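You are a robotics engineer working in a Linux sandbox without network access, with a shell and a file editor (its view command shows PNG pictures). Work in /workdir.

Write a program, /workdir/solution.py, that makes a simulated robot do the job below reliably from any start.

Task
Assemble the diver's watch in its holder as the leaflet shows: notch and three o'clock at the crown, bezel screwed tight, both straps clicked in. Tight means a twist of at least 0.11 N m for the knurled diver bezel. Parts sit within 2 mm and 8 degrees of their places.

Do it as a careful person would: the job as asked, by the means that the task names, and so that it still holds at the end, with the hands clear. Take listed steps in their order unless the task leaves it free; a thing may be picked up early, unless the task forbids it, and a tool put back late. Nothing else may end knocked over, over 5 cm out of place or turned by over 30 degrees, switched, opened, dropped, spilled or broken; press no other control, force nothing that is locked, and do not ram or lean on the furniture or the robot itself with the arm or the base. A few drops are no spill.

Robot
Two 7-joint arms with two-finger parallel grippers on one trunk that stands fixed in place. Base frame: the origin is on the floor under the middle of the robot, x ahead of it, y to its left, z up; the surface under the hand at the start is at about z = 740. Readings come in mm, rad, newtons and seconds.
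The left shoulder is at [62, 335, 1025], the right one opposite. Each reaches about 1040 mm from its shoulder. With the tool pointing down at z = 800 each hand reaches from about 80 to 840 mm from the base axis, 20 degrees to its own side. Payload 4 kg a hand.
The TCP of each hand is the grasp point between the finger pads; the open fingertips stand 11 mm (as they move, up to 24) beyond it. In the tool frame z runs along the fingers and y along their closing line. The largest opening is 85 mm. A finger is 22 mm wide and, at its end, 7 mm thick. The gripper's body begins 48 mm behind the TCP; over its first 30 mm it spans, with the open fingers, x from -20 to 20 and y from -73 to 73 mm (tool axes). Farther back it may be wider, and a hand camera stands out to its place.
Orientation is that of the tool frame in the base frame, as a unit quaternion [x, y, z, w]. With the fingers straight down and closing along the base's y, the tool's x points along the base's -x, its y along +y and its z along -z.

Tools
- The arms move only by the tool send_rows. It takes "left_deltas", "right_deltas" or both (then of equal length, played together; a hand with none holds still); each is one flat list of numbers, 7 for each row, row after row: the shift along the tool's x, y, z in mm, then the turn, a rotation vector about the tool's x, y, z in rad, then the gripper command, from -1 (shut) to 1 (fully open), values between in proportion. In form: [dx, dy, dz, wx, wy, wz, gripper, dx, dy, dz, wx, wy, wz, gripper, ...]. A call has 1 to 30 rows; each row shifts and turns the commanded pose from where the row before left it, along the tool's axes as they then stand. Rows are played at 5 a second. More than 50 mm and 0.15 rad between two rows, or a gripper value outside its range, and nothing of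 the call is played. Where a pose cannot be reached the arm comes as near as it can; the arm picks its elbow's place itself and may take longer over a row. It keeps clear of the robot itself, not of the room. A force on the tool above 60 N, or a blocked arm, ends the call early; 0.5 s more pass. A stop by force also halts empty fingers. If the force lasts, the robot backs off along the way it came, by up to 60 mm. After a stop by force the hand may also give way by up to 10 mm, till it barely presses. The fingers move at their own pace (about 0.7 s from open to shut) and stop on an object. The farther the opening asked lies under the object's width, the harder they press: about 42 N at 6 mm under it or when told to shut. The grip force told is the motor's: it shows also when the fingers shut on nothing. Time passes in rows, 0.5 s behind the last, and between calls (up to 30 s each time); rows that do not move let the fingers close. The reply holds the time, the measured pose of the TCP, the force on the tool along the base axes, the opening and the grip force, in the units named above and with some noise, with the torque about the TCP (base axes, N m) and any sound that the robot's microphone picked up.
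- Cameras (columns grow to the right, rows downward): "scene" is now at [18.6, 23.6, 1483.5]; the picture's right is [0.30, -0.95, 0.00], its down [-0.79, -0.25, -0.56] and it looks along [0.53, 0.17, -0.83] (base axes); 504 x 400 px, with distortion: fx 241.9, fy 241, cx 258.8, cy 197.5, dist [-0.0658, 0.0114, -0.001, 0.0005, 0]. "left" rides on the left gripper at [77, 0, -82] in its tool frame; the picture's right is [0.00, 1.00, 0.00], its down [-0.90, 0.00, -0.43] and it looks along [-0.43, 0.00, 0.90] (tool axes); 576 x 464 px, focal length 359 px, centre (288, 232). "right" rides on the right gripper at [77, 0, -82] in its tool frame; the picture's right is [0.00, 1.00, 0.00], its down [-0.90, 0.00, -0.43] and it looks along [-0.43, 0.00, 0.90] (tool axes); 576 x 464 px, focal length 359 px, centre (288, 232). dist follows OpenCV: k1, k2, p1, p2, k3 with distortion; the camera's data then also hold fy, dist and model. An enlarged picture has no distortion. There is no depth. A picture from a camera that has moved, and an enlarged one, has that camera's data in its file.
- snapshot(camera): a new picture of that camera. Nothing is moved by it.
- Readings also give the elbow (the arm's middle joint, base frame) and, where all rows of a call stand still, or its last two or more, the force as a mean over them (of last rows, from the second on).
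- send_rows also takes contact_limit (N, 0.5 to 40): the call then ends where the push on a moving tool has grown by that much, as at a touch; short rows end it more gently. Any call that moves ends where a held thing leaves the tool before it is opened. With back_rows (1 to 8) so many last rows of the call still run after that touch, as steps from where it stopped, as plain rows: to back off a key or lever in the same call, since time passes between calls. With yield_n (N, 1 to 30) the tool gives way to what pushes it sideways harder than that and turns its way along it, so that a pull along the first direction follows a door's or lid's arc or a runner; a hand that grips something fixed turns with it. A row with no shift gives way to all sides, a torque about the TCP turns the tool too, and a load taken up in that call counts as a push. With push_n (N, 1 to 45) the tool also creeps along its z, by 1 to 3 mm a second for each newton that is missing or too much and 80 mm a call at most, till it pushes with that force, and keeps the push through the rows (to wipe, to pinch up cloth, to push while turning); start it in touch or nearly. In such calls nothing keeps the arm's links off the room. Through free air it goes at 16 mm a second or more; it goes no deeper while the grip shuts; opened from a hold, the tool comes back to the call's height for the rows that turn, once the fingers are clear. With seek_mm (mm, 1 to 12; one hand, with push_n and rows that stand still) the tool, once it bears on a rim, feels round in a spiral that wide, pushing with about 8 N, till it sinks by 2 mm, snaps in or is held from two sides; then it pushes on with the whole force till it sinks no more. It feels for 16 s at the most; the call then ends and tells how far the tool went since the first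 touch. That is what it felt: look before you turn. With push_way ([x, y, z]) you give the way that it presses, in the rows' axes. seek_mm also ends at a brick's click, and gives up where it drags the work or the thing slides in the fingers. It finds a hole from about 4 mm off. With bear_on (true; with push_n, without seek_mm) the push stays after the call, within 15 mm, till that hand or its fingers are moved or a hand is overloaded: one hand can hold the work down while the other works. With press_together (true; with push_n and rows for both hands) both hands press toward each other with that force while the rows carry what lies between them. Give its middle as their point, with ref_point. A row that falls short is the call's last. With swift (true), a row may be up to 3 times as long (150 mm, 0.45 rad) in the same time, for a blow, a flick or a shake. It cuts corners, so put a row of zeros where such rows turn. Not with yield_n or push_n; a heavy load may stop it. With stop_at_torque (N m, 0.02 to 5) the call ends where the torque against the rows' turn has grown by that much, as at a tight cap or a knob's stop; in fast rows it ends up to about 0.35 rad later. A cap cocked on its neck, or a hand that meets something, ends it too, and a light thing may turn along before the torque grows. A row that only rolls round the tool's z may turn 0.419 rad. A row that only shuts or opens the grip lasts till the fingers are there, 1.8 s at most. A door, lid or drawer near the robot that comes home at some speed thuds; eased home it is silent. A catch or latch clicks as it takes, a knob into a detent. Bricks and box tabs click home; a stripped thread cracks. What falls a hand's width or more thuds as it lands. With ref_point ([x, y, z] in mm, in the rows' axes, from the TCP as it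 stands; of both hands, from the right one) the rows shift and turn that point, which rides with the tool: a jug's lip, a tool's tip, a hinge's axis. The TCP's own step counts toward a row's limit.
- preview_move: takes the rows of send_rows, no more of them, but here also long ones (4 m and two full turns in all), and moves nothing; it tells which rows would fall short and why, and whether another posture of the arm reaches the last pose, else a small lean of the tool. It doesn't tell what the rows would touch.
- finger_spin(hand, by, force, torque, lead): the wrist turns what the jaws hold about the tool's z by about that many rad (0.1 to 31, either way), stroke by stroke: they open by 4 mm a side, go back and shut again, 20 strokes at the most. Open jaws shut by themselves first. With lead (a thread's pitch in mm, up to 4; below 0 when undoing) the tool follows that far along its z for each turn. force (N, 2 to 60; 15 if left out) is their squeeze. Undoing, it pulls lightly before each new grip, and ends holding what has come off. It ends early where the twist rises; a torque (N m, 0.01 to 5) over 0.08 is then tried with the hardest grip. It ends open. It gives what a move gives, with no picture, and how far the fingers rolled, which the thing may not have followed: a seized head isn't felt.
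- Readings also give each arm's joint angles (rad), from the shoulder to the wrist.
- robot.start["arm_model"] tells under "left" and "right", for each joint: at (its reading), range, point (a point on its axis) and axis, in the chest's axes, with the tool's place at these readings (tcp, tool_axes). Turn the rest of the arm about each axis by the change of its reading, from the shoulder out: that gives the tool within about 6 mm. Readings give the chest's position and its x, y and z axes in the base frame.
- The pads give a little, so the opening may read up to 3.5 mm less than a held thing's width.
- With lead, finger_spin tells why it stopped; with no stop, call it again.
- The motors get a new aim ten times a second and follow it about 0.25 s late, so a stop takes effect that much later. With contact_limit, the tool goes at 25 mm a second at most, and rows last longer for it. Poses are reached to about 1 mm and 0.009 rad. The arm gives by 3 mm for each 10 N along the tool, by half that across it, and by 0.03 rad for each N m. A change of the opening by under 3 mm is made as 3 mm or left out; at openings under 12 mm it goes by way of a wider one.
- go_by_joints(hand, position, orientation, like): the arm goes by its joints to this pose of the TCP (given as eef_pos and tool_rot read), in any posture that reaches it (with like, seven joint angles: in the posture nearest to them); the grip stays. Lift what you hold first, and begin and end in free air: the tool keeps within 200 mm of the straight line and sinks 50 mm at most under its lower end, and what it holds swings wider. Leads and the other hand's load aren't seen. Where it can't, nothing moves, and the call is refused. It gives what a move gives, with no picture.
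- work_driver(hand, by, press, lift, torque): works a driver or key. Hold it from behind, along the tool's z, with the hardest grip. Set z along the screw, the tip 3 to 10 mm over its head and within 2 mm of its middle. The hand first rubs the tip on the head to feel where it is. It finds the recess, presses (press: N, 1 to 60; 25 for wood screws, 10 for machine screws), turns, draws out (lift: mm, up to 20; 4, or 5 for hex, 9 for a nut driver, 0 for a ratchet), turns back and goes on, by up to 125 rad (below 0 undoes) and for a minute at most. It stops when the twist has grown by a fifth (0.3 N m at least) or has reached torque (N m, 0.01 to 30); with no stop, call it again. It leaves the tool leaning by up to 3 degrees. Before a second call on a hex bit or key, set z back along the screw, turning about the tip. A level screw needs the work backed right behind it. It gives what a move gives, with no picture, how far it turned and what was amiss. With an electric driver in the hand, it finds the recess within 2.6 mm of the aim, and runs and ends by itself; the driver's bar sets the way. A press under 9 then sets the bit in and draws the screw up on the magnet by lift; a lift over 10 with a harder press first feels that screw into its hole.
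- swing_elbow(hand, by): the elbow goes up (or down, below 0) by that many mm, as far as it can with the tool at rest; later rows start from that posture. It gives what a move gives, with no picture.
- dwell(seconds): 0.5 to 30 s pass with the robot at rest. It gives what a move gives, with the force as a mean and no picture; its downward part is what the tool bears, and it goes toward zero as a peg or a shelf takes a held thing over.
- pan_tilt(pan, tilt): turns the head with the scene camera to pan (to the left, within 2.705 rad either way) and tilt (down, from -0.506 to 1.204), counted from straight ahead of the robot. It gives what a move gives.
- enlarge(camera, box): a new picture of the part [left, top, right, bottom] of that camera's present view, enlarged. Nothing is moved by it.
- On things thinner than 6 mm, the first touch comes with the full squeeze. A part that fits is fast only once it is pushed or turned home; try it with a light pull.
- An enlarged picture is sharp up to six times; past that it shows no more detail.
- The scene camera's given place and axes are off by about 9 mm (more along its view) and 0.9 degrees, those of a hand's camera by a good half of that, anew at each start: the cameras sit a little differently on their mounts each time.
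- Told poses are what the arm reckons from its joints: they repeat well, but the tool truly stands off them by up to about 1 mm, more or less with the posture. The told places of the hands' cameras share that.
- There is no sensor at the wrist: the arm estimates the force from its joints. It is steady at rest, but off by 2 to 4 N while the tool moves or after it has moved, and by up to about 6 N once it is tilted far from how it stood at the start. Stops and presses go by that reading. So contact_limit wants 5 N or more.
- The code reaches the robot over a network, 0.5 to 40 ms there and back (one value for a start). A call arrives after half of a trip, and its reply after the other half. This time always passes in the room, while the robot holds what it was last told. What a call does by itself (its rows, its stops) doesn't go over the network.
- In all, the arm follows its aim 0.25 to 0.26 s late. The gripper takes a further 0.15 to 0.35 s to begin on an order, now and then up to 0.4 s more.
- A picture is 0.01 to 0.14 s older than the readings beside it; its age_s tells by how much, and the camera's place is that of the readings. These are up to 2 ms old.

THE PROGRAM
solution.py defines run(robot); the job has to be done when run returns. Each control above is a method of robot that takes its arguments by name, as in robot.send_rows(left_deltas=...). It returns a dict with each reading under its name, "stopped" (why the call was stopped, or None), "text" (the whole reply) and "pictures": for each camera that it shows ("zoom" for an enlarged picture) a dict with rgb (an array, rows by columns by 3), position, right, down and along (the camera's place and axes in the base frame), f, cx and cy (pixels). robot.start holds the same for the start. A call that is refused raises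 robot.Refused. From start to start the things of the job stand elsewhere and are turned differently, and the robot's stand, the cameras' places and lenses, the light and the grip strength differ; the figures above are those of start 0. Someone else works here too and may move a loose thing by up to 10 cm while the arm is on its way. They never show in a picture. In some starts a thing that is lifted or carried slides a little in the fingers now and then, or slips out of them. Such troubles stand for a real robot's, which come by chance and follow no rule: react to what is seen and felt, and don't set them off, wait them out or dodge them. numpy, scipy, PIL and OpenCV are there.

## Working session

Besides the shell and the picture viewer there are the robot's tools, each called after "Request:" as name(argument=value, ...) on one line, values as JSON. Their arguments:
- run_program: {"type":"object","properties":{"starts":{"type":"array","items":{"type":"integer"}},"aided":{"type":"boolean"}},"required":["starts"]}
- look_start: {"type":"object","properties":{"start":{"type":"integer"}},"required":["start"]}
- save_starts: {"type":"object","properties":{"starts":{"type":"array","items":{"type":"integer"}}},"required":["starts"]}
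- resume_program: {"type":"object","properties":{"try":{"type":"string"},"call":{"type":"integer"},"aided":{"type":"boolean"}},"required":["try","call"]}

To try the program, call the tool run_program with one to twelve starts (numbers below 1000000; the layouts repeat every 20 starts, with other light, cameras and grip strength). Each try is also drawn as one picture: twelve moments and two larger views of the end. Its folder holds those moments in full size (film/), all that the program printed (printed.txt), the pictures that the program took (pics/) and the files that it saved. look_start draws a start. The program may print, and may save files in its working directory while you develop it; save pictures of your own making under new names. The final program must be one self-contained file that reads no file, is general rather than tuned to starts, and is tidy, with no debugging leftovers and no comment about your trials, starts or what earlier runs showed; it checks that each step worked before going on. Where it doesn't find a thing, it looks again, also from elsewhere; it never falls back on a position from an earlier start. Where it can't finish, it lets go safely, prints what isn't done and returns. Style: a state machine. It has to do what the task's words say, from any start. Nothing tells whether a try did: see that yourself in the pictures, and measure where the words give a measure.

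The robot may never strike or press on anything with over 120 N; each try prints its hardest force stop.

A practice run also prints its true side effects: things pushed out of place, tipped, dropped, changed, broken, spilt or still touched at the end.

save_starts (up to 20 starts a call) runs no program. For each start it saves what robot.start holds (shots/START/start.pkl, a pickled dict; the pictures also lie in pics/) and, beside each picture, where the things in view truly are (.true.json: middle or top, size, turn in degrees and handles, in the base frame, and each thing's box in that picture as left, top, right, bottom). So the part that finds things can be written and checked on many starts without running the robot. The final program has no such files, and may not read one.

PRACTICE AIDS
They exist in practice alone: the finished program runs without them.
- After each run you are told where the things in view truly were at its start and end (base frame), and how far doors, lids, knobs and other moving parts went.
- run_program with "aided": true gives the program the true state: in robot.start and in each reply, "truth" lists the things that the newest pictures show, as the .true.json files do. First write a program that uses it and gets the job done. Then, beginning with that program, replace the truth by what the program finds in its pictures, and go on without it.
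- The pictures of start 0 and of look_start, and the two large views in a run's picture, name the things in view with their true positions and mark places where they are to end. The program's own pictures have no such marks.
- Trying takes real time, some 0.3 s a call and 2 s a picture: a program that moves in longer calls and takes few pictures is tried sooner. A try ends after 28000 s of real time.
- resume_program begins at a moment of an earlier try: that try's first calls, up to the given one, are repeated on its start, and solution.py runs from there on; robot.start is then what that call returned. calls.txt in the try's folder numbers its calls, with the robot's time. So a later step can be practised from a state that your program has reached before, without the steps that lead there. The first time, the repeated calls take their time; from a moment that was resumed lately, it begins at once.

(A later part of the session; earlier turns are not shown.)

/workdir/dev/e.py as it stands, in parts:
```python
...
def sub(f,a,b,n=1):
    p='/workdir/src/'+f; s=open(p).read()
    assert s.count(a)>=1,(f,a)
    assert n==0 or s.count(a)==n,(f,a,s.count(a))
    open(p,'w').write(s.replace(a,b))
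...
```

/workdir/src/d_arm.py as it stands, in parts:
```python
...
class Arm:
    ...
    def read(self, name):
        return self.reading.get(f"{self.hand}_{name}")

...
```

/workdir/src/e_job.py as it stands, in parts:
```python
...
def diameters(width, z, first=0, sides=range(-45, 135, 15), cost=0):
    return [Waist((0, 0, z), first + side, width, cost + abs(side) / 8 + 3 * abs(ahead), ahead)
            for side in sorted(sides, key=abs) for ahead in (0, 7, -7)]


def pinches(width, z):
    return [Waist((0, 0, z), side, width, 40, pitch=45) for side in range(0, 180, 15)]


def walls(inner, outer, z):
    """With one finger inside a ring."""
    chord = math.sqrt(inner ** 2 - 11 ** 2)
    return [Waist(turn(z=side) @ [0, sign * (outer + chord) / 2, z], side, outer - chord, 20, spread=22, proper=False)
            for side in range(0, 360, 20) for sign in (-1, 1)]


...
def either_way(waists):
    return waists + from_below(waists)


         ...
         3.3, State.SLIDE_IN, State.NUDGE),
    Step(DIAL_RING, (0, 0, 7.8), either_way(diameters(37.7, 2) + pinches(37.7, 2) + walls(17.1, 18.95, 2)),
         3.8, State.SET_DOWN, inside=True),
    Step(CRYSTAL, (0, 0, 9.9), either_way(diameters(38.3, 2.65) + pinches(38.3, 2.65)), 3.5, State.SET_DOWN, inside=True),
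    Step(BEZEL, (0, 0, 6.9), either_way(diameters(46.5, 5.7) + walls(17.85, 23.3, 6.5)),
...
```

```bash
cd /workdir; sed -n 331,760p src/e_job.py
```

```text
            view = arm.look(self.holder([0, 0, -10]), 125)
            attitudes = [turn(z=self.holder.yaw + swing) for swing in (-3, 0, 3)]
            guesses = []
            for z in (-8, 0, 8) if len(sightings) < 3 else (0,):
                found = zip(search(view, HOLDER, self.holder([0, 0, HOLDER.top + z]), 25, attitudes), attitudes)
                (top, _), attitude = max(found, key=lambda result: result[0][1])
                guesses.append(Pose(top - UP * HOLDER.top, attitude))
            seen, met = max((fit([view], HOLDER, guess, (2, 2, 5, 1, 1, 2)) for guess in guesses),
                            key=lambda result: result[1])
            if met > HOLDER.sure:
                sightings.append((view, view.eye, seen))
                self.holder, miss = calibrate(arm.camera, arm.told_mount, first, sightings)
            if not sightings:
                raise Trouble("that is not the holder")
        if len(sightings) < 6 or miss > 0.5:
            raise Trouble("the views of the holder do not agree")
        self.holder = self.holder.level()
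        higher = self.touch(self.holder.p + UP * 15, self.holder.yaw, 30) - self.holder.p[2]
        self.holder = self.holder.shifted(UP * higher)
        arm.camera.mount = arm.camera.mount.shifted(-UP * higher)
        balance(sightings[-1][0], self.holder)
        self.read_overview(SURVEY_ORDER, [(HOLDER, self.holder)])
        poses = [board_under(self.places, board, self.holder.p[2] + STAND) for board in BOARDS]
        self.boards = [(board, pose) for board, pose in zip(BOARDS, poses) if pose]
        self.calibrated, self.troubles = True, 0
        return State.FIND

    def touch(self, above, side, depth):
        """The height of what the shut fingers meet under a point."""
        arm = self.arm
        self.travel(above, side)
        arm.open_to(0)
        arm.move(arm.over(above, side, 0), step=8)
        if arm.feel(-UP, depth, 5) < 5:
            raise Trouble("the fingers met nothing")
        return arm.tips[2]

    # ------------------------------------------------------------ one part

    def find(self):
        step, self.placed = self.step, False
        for outlook in [None, *OUTLOOKS]:
            if outlook:
                self.look_again(outlook)
            while self.places[step.thing]:
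                self.part = self.inspect(self.places[step.thing].pop(0))
                if self.part:
                    self.places[step.thing].insert(0, self.part)
                    near = math.dist(self.part.p[:2], self.seat.p[:2]) < 5
                    self.placed = near and (self.tries[State.CENTRE] < 4 if step.inside else not self.tries[State.CHECK])
                    return State.CHECK if self.placed else State.PICK
        print(f"The {step.thing.name} is nowhere to be seen.")
        return State.GIVE_UP

    def grips(self, part, relief):
        """The ways to take the part that leave room for the fingers, each with its cost."""
        arm, step, azimuth = self.arm, self.step, self.arm.azimuth(part.p)
        for waist in step.waists:
            if waist.upturned != part.upturned:
                continue
            along, across, _ = (part.R @ turn(z=waist.side)).T
            side = math.degrees(math.atan2(across[1], across[0])) - 90
            if waist.pitch:
                side = azimuth + 90 + wrap(side - azimuth - 90, 180)
                awkward = abs(side - azimuth - 75) / 5 if 45 < side - azimuth < 110 else math.inf
            else:
                awkward = max(0, abs(wrap(side - azimuth)) - 130)
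            slope = abs(across[2]) + abs(along[2]) * waist.spread / waist.width
            tips = part(waist.at) + turn(z=side) @ [waist.ahead, 0, -step.depth - slope * waist.width / 2]
            width = waist.width * math.hypot(*across[:2])
            tool = arm.over(tips, side, width, waist.pitch)
            ends = tool(finger_ends(width, 9))
            higher = max(0.0, (relief.under(ends) - ends[:, 2]).max())
            if step.depth - higher < (CORNER_BITE if waist.pitch else BITE) or slope > (0.2 if width > 30 else 0.7):
                continue
            proper = waist.proper and slope < 0.08 and part.tilt < (20 if step.thing is CROWN else 6)
            tried = sum(math.dist(tool.p, other.p) < 8 and abs(wrap(tool.yaw - other.yaw, 180)) < 25
                        for other in self.grips_tried)
            cost = waist.cost + awkward + 100 * slope + 4 * higher + 60 * (not proper) + 100 * tried
            yield cost, Grip(waist, tool.shifted(UP * higher), width, higher > 0, proper)

    def pick(self):
        arm, step, part = self.arm, self.step, self.part
        cost, grip = min(self.grips(part, self.relief()), key=lambda option: option[0], default=(math.inf, None))
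        if cost == math.inf:
            raise Trouble("there is no room for the fingers")
        self.grip, waist = grip, grip.waist
        self.grips_tried.append(grip.tool)
        self.travel_over(grip.tool)
        arm.open_to(grip.width + 9)
        arm.move(grip.tool.shifted(UP * 5), step=5, contact_limit=8)
        arm.land(grip.tool.shifted(UP * 0.6 * grip.grounded))
        if grip.grounded:
            arm.shift(-UP * SMALL_STEP)
        arm.open_to(grip.width - step.squeeze)
        if not arm.holds or arm.width > grip.width + 2.5:
            raise Trouble("the fingers did not get hold of it")
        self.grips_tried, arm.heard = [], ""
        if step.thing.round and not step.thing.key and grip.proper:
            part = part.facing(grip.tool.yaw + (self.seat.yaw - arm.azimuth(self.seat.p) - 75 if waist.pitch else 0))
        self.held = arm.tool.inverse() * part
        if part.upturned or not grip.proper:
            return State.TURN_OVER if grip.proper else State.SET_ASIDE
        square = turn(x=-math.degrees(math.asin(self.held.R[1, 2]))) @ self.held.R
        self.held = Pose(self.held(waist.at) * [1, 0, 1] - square @ waist.at, square)
        return step.put

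    def free_spot(self, hand, tool, part):
        """The shift that takes a part, held by a tool, to the nearest place where it lies flat and can be taken again."""
        step, relief, flat = self.step, self.relief(), part.level()
        (half_x, half_y), (x, y, _) = np.add(step.thing.covers, 5), step.waists[0].at
        needed = np.r_[flat(faces([box(-half_x, half_x, -half_y, half_y, 0, 0), Tube(0, step.width / 2 + 20, 0, 0, (x, y))], 2)),
                       tool(finger_ends(hand.width, 12))] - part.p
        x, y = grid(self.holder.p[0] - 110, self.holder.p[0] + 130, self.holder.p[1] - 260, self.holder.p[1] + 220, 6)
        heights = relief.under(np.c_[x, y][:, None] + needed[:, :2])
        spots = np.c_[x, y, heights.max(1)]
        costs = np.linalg.norm(spots - part.p, axis=1) + [20 * (self.arm.lean(spot) + hand.lean(spot)) for spot in spots]
        lowest = outline(step.thing.solids, part, UP, 3)[0][:, 2].min()
        costs += 1000 * np.ptp(heights, axis=1) + 300 * (spots[:, 2] == TABLE_Z)
        return spots[costs.argmin()] - [*part.p[:2], lowest]

    def lay_down(self, hand, tool, part):
        """Take a part, held as by that tool, to a free place, lower it until it bears, and let go."""
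        shift = self.free_spot(hand, tool, part)
        goal = tool.shifted(shift + UP * 7)
        hand.rise(self.holder.p[2] + CLEAR + 5 - hand.tips[2])
        hand.cross_to(goal.shifted(UP * 45))
        hand.move(goal, step=5, contact_limit=8)
        hand.feel(-UP, 25, 2.5)
        hand.relax()
        hand.open_to(hand.width + 9)
        self.places[self.step.thing] = [part.level().shifted(shift)]

    def set_aside(self):
        """Lay a part that leant or was hemmed in on a free place, to take it properly from there."""
        self.arm.rise(self.holder.p[2] + CLEAR - self.lowest(self.arm.aim))
        self.lay_down(self.arm, self.grip.tool, self.part)
        self.held = None
        if self.tries[State.SET_ASIDE] > 2:
            raise Trouble("it does not come to lie flat")
        return State.FIND

    def second_grip(self):
        """Where the other hand can take the held part from the far side: a tool pose in the part's frame, and the width."""
        step, fingertips, options = self.step, self.held.local([0, 0, tip_length(self.arm.width)]), []
        for waist, half_turn in itertools.product(step.waists, (0, 180)):
            if waist.upturned != self.grip.waist.upturned and waist.proper and not (waist.ahead or waist.pitch):
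                axes = turn(z=waist.side + half_turn) @ (np.eye(3) if waist.upturned else DOWN)
                tool = Pose(waist.at, axes) * Pose((0, 0, step.depth - tip_length(waist.width)))
                theirs, ours = (self.held * tool)(finger_ends(waist.width, 12)), finger_ends(self.arm.width, 12)
                gap = cdist(theirs, ours).min()
                options.append((min(gap, 15) + (self.arm.aim * self.held * tool).R[0, 0], tool, waist.width))
        return max(options, key=lambda option: option[0])[1:]

    def hand_over(self):
        """Hold the part out to the other hand, which takes it from the far side. Returns its pose in that hand."""
        arm, helper = self.arm, self.helper
        arm.cross_to(Pose(MEETING, turn(z=-90) @ turn(y=-90) @ DOWN @ turn(z=-45)))
        self.need_hold()
        taking, width = self.second_grip()
        goal, helper.opening = arm.tool * self.held * taking, width + 12
        helper.cross_to(goal * Pose((0, 0, -90)))
        helper.move(goal * Pose((0, 0, -10)), step=10)
        helper.feel(goal.R[:, 2], 11, 3)
        helper.open_to(width - self.step.squeeze - 2)
        if not helper.holds:
            helper.open_to(width + 12)
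            raise Trouble("the other hand did not get hold of it")
        arm.open_to(arm.width + 12)
        self.held = None
        return taking.inverse()

    def turn_over(self):
        """Pass the part to the other hand, which then has it right way up, and have that lay it down."""
        arm, helper = self.arm, self.helper
        self.travel_over(arm.waiting_by(MEETING))
        try:
            helper.cross_to(helper.waiting_by(MEETING))
            held = self.hand_over()
        finally:
            arm.stand_up(MEETING)
            helper.stand_up(MEETING)
        try:
            self.lay_down(helper, helper.aim, helper.aim * held)
        finally:
            helper.open_to(helper.width + 9)
            helper.park()
        return State.FIND

    def set_down(self):
        """Lower the part as far as the fingers can go with it, and let it drop the rest."""
        arm, step = self.arm, self.step
        goal = self.carry_to(self.seat.shifted(UP * 0.3))
        if step.inside:
            tips = goal([(*at, tip_length(arm.width)) for at in corners(11, arm.width / 2)])
            goal = goal.shifted(UP * max(0, self.holder.p[2] + RIM - tips[:, 2].min()))
        arm.move(goal.shifted(UP * 8), step=6, rest=0)
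        arm.land(goal)
        return self.let_go()

    def slide_in(self):
        """Line the crown's stem up with the hole, and push it in until the knob meets the case."""
        arm, outwards, run_up = self.arm, self.case.R[:, 0], 17.5
        goal = self.carry_to(self.seat.shifted(outwards * run_up))
        arm.move(goal.shifted(3 * outwards), step=5, contact_limit=12)
        arm.land(goal, back=outwards)
        arm.feel(-outwards, run_up + 4, 3.5)
        if self.seat.local((arm.tool * self.held).p)[0] > 1.5:
            arm.move(goal.shifted(3 * outwards), step=4)
            raise Trouble("the stem does not go into its hole")
        arm.shift(outwards * ((arm.tool.p - arm.aim.p) @ outwards - 0.5), step=4)
        return self.let_go()

    def lay_on(self):
        """Lower the part until it bears on the case. A strap comes in at a slant, past the bezel's edge."""
        arm = self.arm
        back = unit(UP + 0.3 * self.outwards)
        above, width = self.rest.shifted(5 * back), arm.width
        goal = self.carry_to(above)
        arm.move(goal.shifted(5 * back), step=6, rest=0)
        arm.land(goal, back=back, askew=0.35)
        if arm.width > width + 2:             # squashed rubber has sprung back
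            self.measure_hold()
            arm.land(above * self.held.inverse(), back=back, askew=0.35)
        arm.feel(-back, 9, 3)
        at = self.grip.waist.at
        if self.rest.local(arm.tool(self.held(at)))[2] - at[2] > 1.2:
            raise Trouble("it catches on the case")
        arm.relax()
        return self.let_go()

    def check(self):
        """Look whether the part has come to rest at its seat."""
        step = self.step
        views = self.views_of((self.seat.p + self.holder.p) / 2 + UP * 6, self.holder.yaw, 70 + math.hypot(*step.seat[:2]))
        self.places[step.thing].insert(0, self.seat)
        try:
            self.measure_case(views)
        finally:
            self.placed = False
        if step.thing is CASE:
            return State.NEXT
        self.part, met = find_near(views, step.thing, self.rest, (1, 0, 0) if step.thing is CROWN else UP, self.watch)
        off = self.rest.inverse() * self.part
        if met < step.thing.sure:
            raise Trouble("it is not at its seat")
        if step.thing is CROWN:
            self.placed = math.hypot(*off.p[1:]) < 3
        else:
            self.placed = np.linalg.norm(off.p) < (1.8 if step.inside else 2.5) and off.tilt < 3.5 and abs(off.yaw) < 6
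        if not self.placed:
            if not step.inside or self.tries[State.CENTRE] > 3:
                raise Trouble("it lies askew")
            self.placed = True
            return State.CENTRE
        if step.fasten is State.CLICK and not self.is_square and self.tries[State.SQUARE] < 5:
            return State.SQUARE
        if step.fasten is State.CLICK and abs(off.p[0]) > 0.7 and self.tries[State.CENTRE] < 3:
            return State.CENTRE
        return step.fasten

    def centre(self):
        """Close the fingers round the part's seat: that lines up a strap, and makes a part drop in from the rim."""
        arm, step, off = self.arm, self.step, self.part.p - self.case.p
        if step.inside:
            side = wrap(math.degrees(math.atan2(off[1], off[0])) + 90 + 45, 180) - 45
            tips, width, room = self.case([0, 0, RIM]), step.width, 16
        else:
            tips, side, width, room = self.seat.p + 5 * self.outwards - UP, self.case.yaw + 90, 21.5, 10
        self.travel(tips, side)
        arm.open_to(width + room)
        arm.move(arm.over(tips + UP * 5, side, width), step=5, contact_limit=12)
        arm.land(arm.over(tips, side, width))
        arm.open_to(width)
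        arm.open_to(width + 8)
        return State.CHECK

    def tighten(self):
        """Screw the bezel down in strokes that keep clear of the crown, until it takes a firm twist."""
        arm, step, tips = self.arm, self.step, self.case([0, 0, BEZEL_GRIP])
        start, end = (arm.over(tips, self.holder.yaw + swing, step.width) for swing in (48, -48))
        self.travel(tips, start.yaw)
        snug = False
        for _ in range(24):
            arm.open_to(step.width + 8)
            arm.land(start, within=0.5)
            if not snug:
                arm.open_to(step.width - step.squeeze - 0.7)
                snug = arm.move(end, turn_step=5.7, may_stop=True, stop_at_torque=0.2)
                continue
            arm.open_to(step.width - 10)
            idle = arm.twist
            for angle in range(3, 96, 3):
                arm.move(Pose(start.p, turn(z=-angle) @ start.R), rest=2)
                if arm.twist - idle > 0.3:
                    arm.move(Pose(start.p, turn(z=4.5 - angle) @ start.R))
                    arm.open_to(step.width + 8)
                    return State.NEXT
            snug = False
        raise Trouble("the bezel does not get tight")

    @property
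    def is_square(self):
        """The case stands straight, and against the pins opposite the next strap, so that a click cannot turn it."""
        return (abs(wrap(self.case.yaw - self.holder.yaw)) < 0.7
                and math.dist(self.case.p, self.holder.p - CASE_PLAY * self.outwards) < 0.7)

    def square(self):
        """Take the watch by its bezel and set it straight in the play that the holder gives it."""
        arm = self.arm
        self.measure_case()
        for _ in range(3):
            if self.is_square:
                break
            tips = self.holder([0, 0, BEZEL_GRIP]) - (CASE_PLAY + 1.5) * self.outwards
            arm.open_to(BEZEL_WIDTH + 8)
            arm.land(arm.over(self.case([0, 0, BEZEL_GRIP]), self.case.yaw, BEZEL_WIDTH))
            arm.open_to(BEZEL_WIDTH - 3)
            arm.move(arm.over(tips, self.holder.yaw, BEZEL_WIDTH))
            arm.open_to(BEZEL_WIDTH + 8)
            self.measure_case()
        return State.NUDGE if not self.steps else State.CHECK if self.placed else State.FIND

    def click(self):
        """Press the strap's end down between the lugs, leaning on the bezel so that the case cannot tip."""
        arm, side, outwards = self.arm, self.case.yaw + 90, self.outwards
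        above, slant = self.case.p + outwards * 36 + UP * 10, 0.35 + 0.1 * min(self.tries[State.CLICK], 3)
        self.travel(above, side)
        arm.open_to(0)
        arm.land(arm.over(above, side, 0))
        arm.move(rest=2)
        idle, push = arm.force, np.zeros(3)
        for _ in range(18):
            if "snap" in arm.heard or push[2] > 46:
                break
            inwards = np.clip((max(5, slant * (push[2] + 4)) - push @ outwards) / 1.5, -2, 3)
            arm.shift(-UP * SMALL_STEP - outwards * inwards, rest=2)
            push = arm.force - idle
        arm.move(Pose(arm.tool.p + outwards, arm.aim.R), step=4)
        if "snap" not in arm.heard:
            self.placed = False
            raise Trouble("it does not click in")
        return State.NEXT

    def next(self):
        self.steps.pop(0)
        self.placed, self.troubles, self.tries, self.grips_tried = False, 0, Counter(), []
        return State.SQUARE if BEZEL in dict(self.watch) else State.FIND

    # ------------------------------------------------------------ the whole watch

    def nudge(self):
        """Push the crown home with the edge of the shut fingers, and draw back slowly so that it does not sag."""
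        arm, outwards = self.arm, self.case.R[:, 0]
        home = self.case([CROWN_END + 11, 0, 2])
        self.travel(home + 14 * outwards, self.case.yaw)
        arm.open_to(0)
        goal = arm.over(home, self.case.yaw, 0)
        arm.move(goal.shifted(14 * outwards), step=5, contact_limit=12)
        arm.move(goal.shifted(3 * outwards), step=2.5)
        arm.feel(-outwards, 14, 5)
        out = self.holder.local(arm.tips)[0] - 11 - CROWN_END + CASE_PLAY
        arm.move(goal.shifted(3 * outwards), step=0.4, rest=2)
        if out < -3:
            self.steps, self.placed = self.steps or [CROWN_STEP], False
            raise Trouble("the crown is not in the case")
        if out > 1.5:
            raise Trouble("the crown does not go home")
        self.measure_case()
        return State.NEXT if self.steps else State.REVIEW

    def review(self):
        """Nothing holds the crown in, so look whether it has stayed."""
        views = self.views_of(self.holder([10, 0, 6]), self.holder.yaw, 80)
        self.measure_case(views)
        others = dict(self.watch)
        seat = others.pop(CROWN)
        crown, met = find_near(views, CROWN, seat, (1, 0, 0), others.items())
        if met < CROWN.sure or np.linalg.norm(crown.p - seat.p) > 1.5:
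            raise Trouble("the crown is not at its seat")
        print("The watch is assembled.")
        return State.LEAVE

    # ------------------------------------------------------------ trouble and ending

    def recover(self):
        """Get the hand free, and choose where to take up the work again."""
        arm = self.arm
        arm.relax()
        if not self.calibrated:
            return State.FIND_HOLDER
        if not self.steps:
            return State.NUDGE
        if self.held is not None and arm.holds:
            if self.case and self.grip.proper:
                self.measure_case()
            return self.step.put if self.grip.proper else State.SET_ASIDE
        if self.held is not None:
            self.lost_at, self.held = (arm.tool * self.held).level(), None
            self.lost_at.p[2] = self.holder.p[2] + STAND
            self.places[self.step.thing] = []
        arm.open_to(max(arm.opening, self.step.width + 8))
        return State.CHECK if self.placed else State.FIND

    def give_up(self):
        """Put back what the hand holds."""
        arm = self.arm
        print("Not done:", ", ".join(step.thing.name for step in self.steps) or "the last look at the crown")
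        arm.relax()
        if self.held is not None and arm.holds:
            arm.move(self.carry_to(self.part), step=4, may_stop=True, contact_limit=8)
        return State.LEAVE

    def leave(self):
        arm = self.arm
        arm.open_to(max(arm.opening, arm.width + 8))
        arm.rise(TABLE_Z + 170 - arm.tips[2])
        return State.END


def run(robot):
    Assembly(robot).run()
```

```bash
cd /workdir; cat src/z_debug.py; cat dev/build.sh dev/t.py dev/lg.sh
```

```text
# ======== development only ========
import pickle as _pk, time as _time, traceback as _tb
np.set_printoptions(suppress=True, precision=2, linewidth=200)
_D = dict(job=None, n=0, views=0, state="", log=open("log.txt", "w"), truth={})
def _log(*a):
    print(*a, file=_D["log"], flush=True)
def _ps(p): return "%s yaw %.1f tilt %.1f" % (p.p, p.yaw, p.tilt)
def _rel(p):
    j = _D["job"]
    return _ps(j.holder.inverse() * p) if j and j.holder else _ps(p)
_call = Arm.call
def _dcall(self, control, **k):
    r = _call(self, control, **k); _D["n"] += 1
    extra = [x for x in r["text"].splitlines() if x.startswith(("heard", "stopped")) or "leant" in x or "out of reach" in x and control == "send_rows"]
    if extra: _log("      !", _D["n"], control, [x[:160] for x in extra])
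    if control == "send_rows" and _D["state"] in ("CLICK", "TIGHTEN", "SLIDE_IN", "LAY_ON", "CENTRE", "SQUARE", "NUDGE") and _D["job"].holder:
        h = _D["job"].holder
        _log("      .", _D["n"], "tips", h.local(self.tips), "b %.1f" % wrap(self.tool.yaw - h.yaw), "F", self.force @ h.R, "Mz", self.twist, "w", self.width, self.read("grip_force"))
    if control != "enlarge" and _D["state"] == "TURN_OVER":
        _log("      .", _D["n"], self.hand, "tips", self.tips, "z", self.tool.R[:, 2], "off %.1f" % np.linalg.norm(self.tool.p - self.aim.p), "F", self.force, "w", self.width, self.read("grip_force"), self.read("joint angles"), self.read("elbow"))
    if "left_elbow" in r and r["left_elbow"][1] > _D.get("elbow", 300) + 10:
        _D["elbow"] = r["left_elbow"][1]; _log("      elbow", r["left_elbow"], self.tool.p, r["left_joint angles"])
    for t in r.get("truth", []):
        if any(w in t["name"] for w in ("diver", "casing", "dial movement", "orange dial", "parts board")):
            v = (t["centre"], t["yaw"], t["tilt"], t["foot_top_z"])
            if _D["truth"].get(t["name"]) != v:
                _D["truth"][t["name"]] = v; _log("      T", t["name"], *v)
    return r
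Arm.call = _dcall
_picture = Arm.picture
def _dpicture(self, *a):
    v = _picture(self, *a); _D["views"] += 1; v.id = _D["views"]
    j = _D["job"]; P = lambda p: None if p is None else (p.p, p.R)
    _pk.dump(dict(rgb=v.raw, f=v.f, centre=v.centre, tool=P(v.tool), width=v.width, mount=P(v.camera.mount), gain=v.camera.gain.copy(),
                  state=_D["state"], step=len(STEPS) - len(j.steps), holder=P(j.holder), case=P(j.case), held=P(j.held), part=P(j.part), truth=dict(_D["truth"])),
             open("v%03d.pkl" % v.id, "wb"))
    return v
Arm.picture = _dpicture
_fit = fit
def fit(views, thing, pose, doubt, others=(), about=None):
    p, met = _fit(views, thing, pose, doubt, others, about)
    d = (about or pose).inverse() * p * pose.inverse() * (about or pose)
    _log("    fit", thing.name, [v.id for v in views], _rel(p), "met %.2f" % met, "moved", d.p, Rotation.from_matrix(d.R).as_rotvec(degrees=True))
    _pk.dump((thing.name, [v.id for v in views], (p.p, p.R), met, (pose.p, pose.R), doubt, [(t.name, (q.p, q.R)) for t, q in others], about and (about.p, about.R), _D["state"]), open("fits.pkl", "ab"))
    return p, met
_calibrate = calibrate
def calibrate(camera, told, holder, sightings):
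    h, miss = _calibrate(camera, told, holder, sightings)
    d = told.inverse() * camera.mount
    _log("    cal", d.p, Rotation.from_matrix(d.R).as_rotvec(degrees=True), _ps(h), "miss %.2f" % miss)
    return h, miss
_survey = survey
def survey(views, things, middle, taken):
    r = _survey(views, things, middle, taken)
    for t, ps_ in r.items(): _log("    survey", t.name, [(*np.round(p.p[:2]).tolist(), round(p.yaw)) for p in ps_])
    return r
_land = Arm.land
def _dland(self, goal, *a, **k):
    n = _D["n"]
    try: _land(self, goal, *a, **k)
    finally:
        t = [0, 0, tip_length(self.width)]
        _log("    land", _D["n"] - n, self.tool(t) - goal(t), "yaw %.2f" % wrap(self.tool.yaw - goal.yaw), "F", self.force)
Arm.land = _dland
_P = lambda p: None if p is None else (p.p, p.R)
_Q = lambda p: None if p is None else Pose(*p)
def _snap(j, name):
    a = j.arm
    _pk.dump(dict(n=_D["n"], state=name, step=len(STEPS) - len(j.steps), holder=_P(j.holder), case=_P(j.case), part=_P(j.part), held=_P(j.held), placed=j.placed,
                  places={t.name: [_P(p) for p in ps] for t, ps in j.places.items()}, aim=_P(a.aim), opening=a.opening, shoulder=a.shoulder, told=_P(a.told_mount), mount=_P(a.camera.mount),
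                  gain=a.camera.gain.copy(), frame=a.frame, focus=a.focus, centre=a.centre, heard=a.heard, boards=[(BOARDS.index(b), _P(p)) for b, p in j.boards], grip2=j.grip and (vars(j.grip.waist), _P(j.grip.tool), j.grip.width, j.grip.grounded, j.grip.proper), troubles=j.troubles, lost_at=_P(j.lost_at), tries={k.name: v for k, v in j.tries.items() if k.name != name}), open("snap.pkl", "ab"))
def _restore(robot, d):
    _init = Arm.__init__
    def init(a, robot, hand):
        a.robot, a.hand, a.reading, a.heard = robot, hand, robot.start, d["heard"]
        if hand == "right":
            a.shoulder = d["shoulder"] * [1, -1, 1]
            if "right_eef_pos" in robot.start: a.aim, a.opening = a.tool, min(85, a.width)
            return
        a.aim, a.opening, a.shoulder, a.told_mount = _Q(d["aim"]) or a.tool, d["opening"], d["shoulder"], _Q(d["told"])
        a.camera = Camera(_Q(d["mount"])); a.camera.gain = d["gain"] if "gain" in d else 1.08 / d["white"]; a.frame, a.focus, a.centre = d["frame"], d["focus"], d["centre"]
    Arm.__init__ = init
    j = Assembly(robot); _D["n"] = d["n"]; _D["job"] = j
    j.steps = STEPS[d["step"]:]; j.calibrated = True
    j.holder, j.case, j.part, j.held, j.placed = _Q(d["holder"]), _Q(d["case"]), _Q(d["part"]), _Q(d["held"]), d["placed"]
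    by = {t.name: t for t in SURVEY_ORDER + [HOLDER]}
    j.places = {by[k]: [_Q(p) for p in v] for k, v in d["places"].items()}
    j.tries = Counter({State[k]: v for k, v in d["tries"].items()})
    j.boards = [(BOARDS[i], _Q(p)) for i, p in d.get("boards", [])]; j.troubles = d.get("troubles", 0); j.lost_at = _Q(d.get("lost_at"))
    j.grip = d.get("grip2") and Grip(Waist(**d["grip2"][0]), _Q(d["grip2"][1]), *d["grip2"][2:])
    return j
def _resume(b):
    import base64
    d = _D["snap"] = _pk.loads(base64.b64decode(b))
    return lambda robot: _restore(robot, d).run(State[d["state"]])
def _wrap(name):
    f = getattr(Assembly, name.lower())
    def g(self):
        _D["job"], _D["state"] = self, name
        _snap(self, name)
        if _D.get("stop") == (name, len(STEPS) - len(self.steps)): return State.END
        _log("%s %s  call %d t %.0f cpu %.0f w %.1f/%.1f" % (name, self.step.thing.name if self.steps else "", _D["n"], self.arm.reading["time_s"], _time.process_time(), self.arm.width, self.arm.reading["left_grip_force"]),
             ("holder " + _ps(self.holder)) if name == "FIND" and len(self.steps) == 9 else "")
        try: return f(self)
        except Exception as e:
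            _log("  TROUBLE", repr(e)); raise
    setattr(Assembly, name.lower(), g)
for _s in State:
    if hasattr(Assembly, _s.name.lower()): _wrap(_s.name)
_grips = Assembly.grips
def _dgrips(self, part, relief):
    g = sorted(_grips(self, part, relief), key=lambda o: o[0])
    for c, x in g[:1]: _log("    grip of", len(g), "part", _ps(self.part), "cost %.0f" % c, "side %.0f" % x.tool.yaw, "tips", x.tool([0, 0, tip_length(x.width)]) - self.part.p, "w %.1f" % x.width, "pitch", x.waist.pitch, "grounded", x.grounded, "proper", x.proper)
    return g
Assembly.grips = _dgrips
def _stress(drops=1, only=range(9), seed=0):
    rng = np.random.default_rng(seed + int(_time.time())); done = Counter(); cross = Arm.cross_to
    def cross_to(a, goal):
        j = _D["job"]; n = len(STEPS) - len(j.steps)
        if j.held is None or _D["state"] not in ("SET_DOWN", "SLIDE_IN", "LAY_ON") or done[n] >= drops or n not in only: return cross(a, goal)
        done[n] += 1; j.troubles = 0
        way = a.way_to(goal, 25, 8); k = int(rng.integers(0, max(1, len(way) - 1)))
        rows = list(a.rows_to(goal, 25, 8))[:k + 3]
        _log("  DROP at row", k, "of", len(way))
        a.opening = a.width - 3
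        a.call("send_rows", left_deltas=[float(v) for i, r in enumerate(rows) for v in (*r, ((j.grip.width + 8) if i >= k else j.grip.width - j.step.squeeze) / 42.5 - 1)])
        a.opening, a.aim = j.grip.width + 8, a.tool
        a.move(rest=3, may_stop=True)
        raise Trouble("dropped on purpose")
    Arm.cross_to = cross_to
#!/bin/bash
cd /workdir
if [ "$1" = final ]; then cat src/[a-e]_*.py > solution.py; else cat src/[a-e]_*.py src/z_debug.py > solution.py; [ -n "$1" ] && echo "$1" >> solution.py; fi
python3 -m py_compile solution.py && wc -l solution.py
import sys,pickle,glob,time
for f in sorted(glob.glob('/workdir/src/[a-c]_*.py')): exec(compile(open(f).read(),f,'exec'))
np.set_printoptions(suppress=True,precision=2,linewidth=200)
M0=np.array([[0,-0.903,-0.431],[1,0,0],[0,-0.431,0.903]]); M0=Rotation.from_matrix(M0).as_matrix()
def camera0(cal=True):
    c=np.array([-6.552,2.876,6.963,0.017,-0.433,-0.203])
    m=Pose([76.9,0,-81.5],M0)
    return Camera(m.changed(c) if cal else m)
def mkview(cam,pic,rd):
    C=Rotation.from_matrix(np.c_[pic['right'],pic['down'],pic['along']]).as_matrix()
    return View(cam,pic,Pose(rd.get('left_eef_pos',pic['position']-C@M0.T@[76.9,0,-81.5]),C@M0.T),rd.get('left_width',85))
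def load(cam,f):
    pic,rd=pickle.load(open(f if f.startswith('/') else '/workdir/runs/'+f.replace('/','_start0/')+'.pkl','rb'))
    return mkview(cam,pic,rd)
def draw(v,items,s=1.5,text=''):
    im=cv2.resize(v.raw[...,::-1].copy(),None,fx=s,fy=s,interpolation=cv2.INTER_CUBIC)
    for it in items:
        th,pose=it[:2]
        P,T=v.edges(th,pose,0.7,it[2] if len(it)>2 else ())
        for u in (v.project(P)+.5)*s-.5: cv2.circle(im,tuple(np.rint(u*8).astype(int)),7,(0,0,255),-1,cv2.LINE_AA,3)
    cv2.putText(im,text,(5,16),0,0.55,(0,255,255),1,cv2.LINE_AA)
    return im
def sheet(ims,cols,out='/tmp/m.png'):
    ims=list(ims); ims+=[ims[0]*0]*(-len(ims)%cols)
    cv2.imwrite(out,np.vstack([np.hstack(ims[i:i+cols]) for i in range(0,len(ims),cols)]))
def ps(p): return '%s yaw %.2f tilt %.2f'%(p.p,p.yaw,p.tilt)
NAMES={'steel diver case':CASE,'notched casing ring':RING,'blue dial movement':MOVEMENT,'stemmed diver crown':CROWN,'orange dial ring':DIAL_RING,'thick diver crystal':CRYSTAL,'knurled diver bezel':BEZEL,'short diver strap':SHORT_STRAP,'long diver strap':LONG_STRAP}
def rect(v,pose,x0,x1,y0,y1,z,px=0.05,step=1,text=''):
    X,Y=np.meshgrid(np.arange(x0,x1,px)+px/2,np.arange(y1,y0,-px)-px/2)
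    uv=v.project(pose(np.dstack([X,Y,X*0+z]))).astype(np.float32)
    im=cv2.remap(v.raw[...,::-1].copy(),uv,None,cv2.INTER_CUBIC)
    for x in np.arange(np.ceil(x0/step)*step,x1,step):
        u=int((x-x0)/px); cv2.line(im,(u,0),(u,10 if x%5 else 22),(0,0,255),1)
        if x%5==0: cv2.putText(im,'%g'%x,(u+2,32),0,0.45,(0,0,255),1,cv2.LINE_AA)
    for y in np.arange(np.ceil(y0/step)*step,y1,step):
        u=int((y1-y)/px); cv2.line(im,(0,u),(10 if y%5 else 22,u),(0,0,255),1)
        if y%5==0: cv2.putText(im,'%g'%y,(24,u+4),0,0.45,(0,0,255),1,cv2.LINE_AA)
    cv2.putText(im,text,(60,im.shape[0]-8),0,0.5,(0,255,255),1,cv2.LINE_AA)
    return im
GAINS={'041_start9':190/111,'041_start16':190/158,'041_start17':190/212,'041_start11':190/155,'041_start18':190/156}
PP=lambda x: None if x is None else Pose(*x)
def lv(run,i,cam=None):
    d=pickle.load(open(glob.glob(f'/workdir/runs/{run}*/v{i:03d}.pkl')[0],'rb'))
    if cam is None:
        cam=Camera(PP(d['mount'])); cam.gain=d['gain'] if 'gain' in d else np.float32(GAINS.get(run,1.08)/d['white'])
    v=View(cam,dict(rgb=d['rgb'],f=d['f'],cx=d['centre'][0]+.5,cy=d['centre'][1]+.5),PP(d['tool']),d['width']); v.d=d; v.id=i
    return v
def fits(run):
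    out=[]
    with open(glob.glob(f'/workdir/runs/{run}*/fits.pkl')[0],'rb') as f:
        while True:
            try: out.append(pickle.load(f))
            except EOFError: return out
BY={t.name:t for t in (HOLDER,*NAMES.values())}
def escore(groups,thing,sig=0.15):
    tot=n=0
    for g in groups:
        vs,pose=g[:2]
        for v in vs:
            P,T=v.edges(thing,pose,0.7,g[2] if len(g)>2 else ())
            if len(P)==0: continue
            s,o,_=edge_profiles(v,pose,P,T); tot+=(s*np.exp(-0.5*(o/sig)**2)).max(1).sum(); n+=len(P)
    return tot/n
def tune(make,par,groups,rounds=2,doubt=(.5,.5,.5,.3,.3,1),steps=(-.6,-.3,-.12,.12,.3,.6),fixed=()):
    for r in range(rounds):
        th=make(**par)
        for g in groups: g[1]=fit(g[0],th,g[1],doubt,g[2] if len(g)>2 else ())[0]
        best=escore(groups,th)
        for k in par:
            if k in fixed: continue
            x0=par[k]
            for d in steps:
                q=dict(par); q[k]=round(x0+d/(r+1)**.5,2); s=escore(groups,make(**q))
                if s>best: best,par=s,q
        print(r,'%.3f'%best,par,[ps(g[1]) for g in groups[:2]],flush=True)
    return par
#!/bin/bash
# usage: lg.sh run from to
grep -v "search\|survey\| cal \|fit holder" /workdir/runs/$1*/log.txt | awk "/$2/{f=1} f&&/$3/{exit} f" | cut -c1-${4:-170} | sed 's/  */ /g'
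```

```bash
cd /workdir; cp -r src /tmp/src_055; cat dev/e.py; python3 - <<'E'
exec(open('dev/e.py').read())
sub('e_job.py','either_way(diameters(37.7, 2) + pinches(37.7, 2) + walls(17.1, 18.95, 2))','diameters(37.7, 2) + pinches(37.7, 2) + walls(17.1, 18.95, 2)')
sub('e_job.py','either_way(diameters(38.3, 2.65) + pinches(38.3, 2.65))','diameters(38.3, 2.65) + pinches(38.3, 2.65)')
E
dev/build.sh; nproc; df -h /workdir | tail -1
```

```text
import re
def sub(f,a,b,n=1):
    p='/workdir/src/'+f; s=open(p).read()
    assert s.count(a)>=1,(f,a)
    assert n==0 or s.count(a)==n,(f,a,s.count(a))
    open(p,'w').write(s.replace(a,b))
def between(f,a,b,new):
    p='/workdir/src/'+f; s=open(p).read()
    assert s.count(a)==1,(f,a,s.count(a)); i=s.index(a); j=s.index(b,i+1) if b else len(s)
    open(p,'w').write(s[:i]+new+s[j:])
1837 solution.py
2
/dev/vda        252G  4.4G   77G   6% /
```

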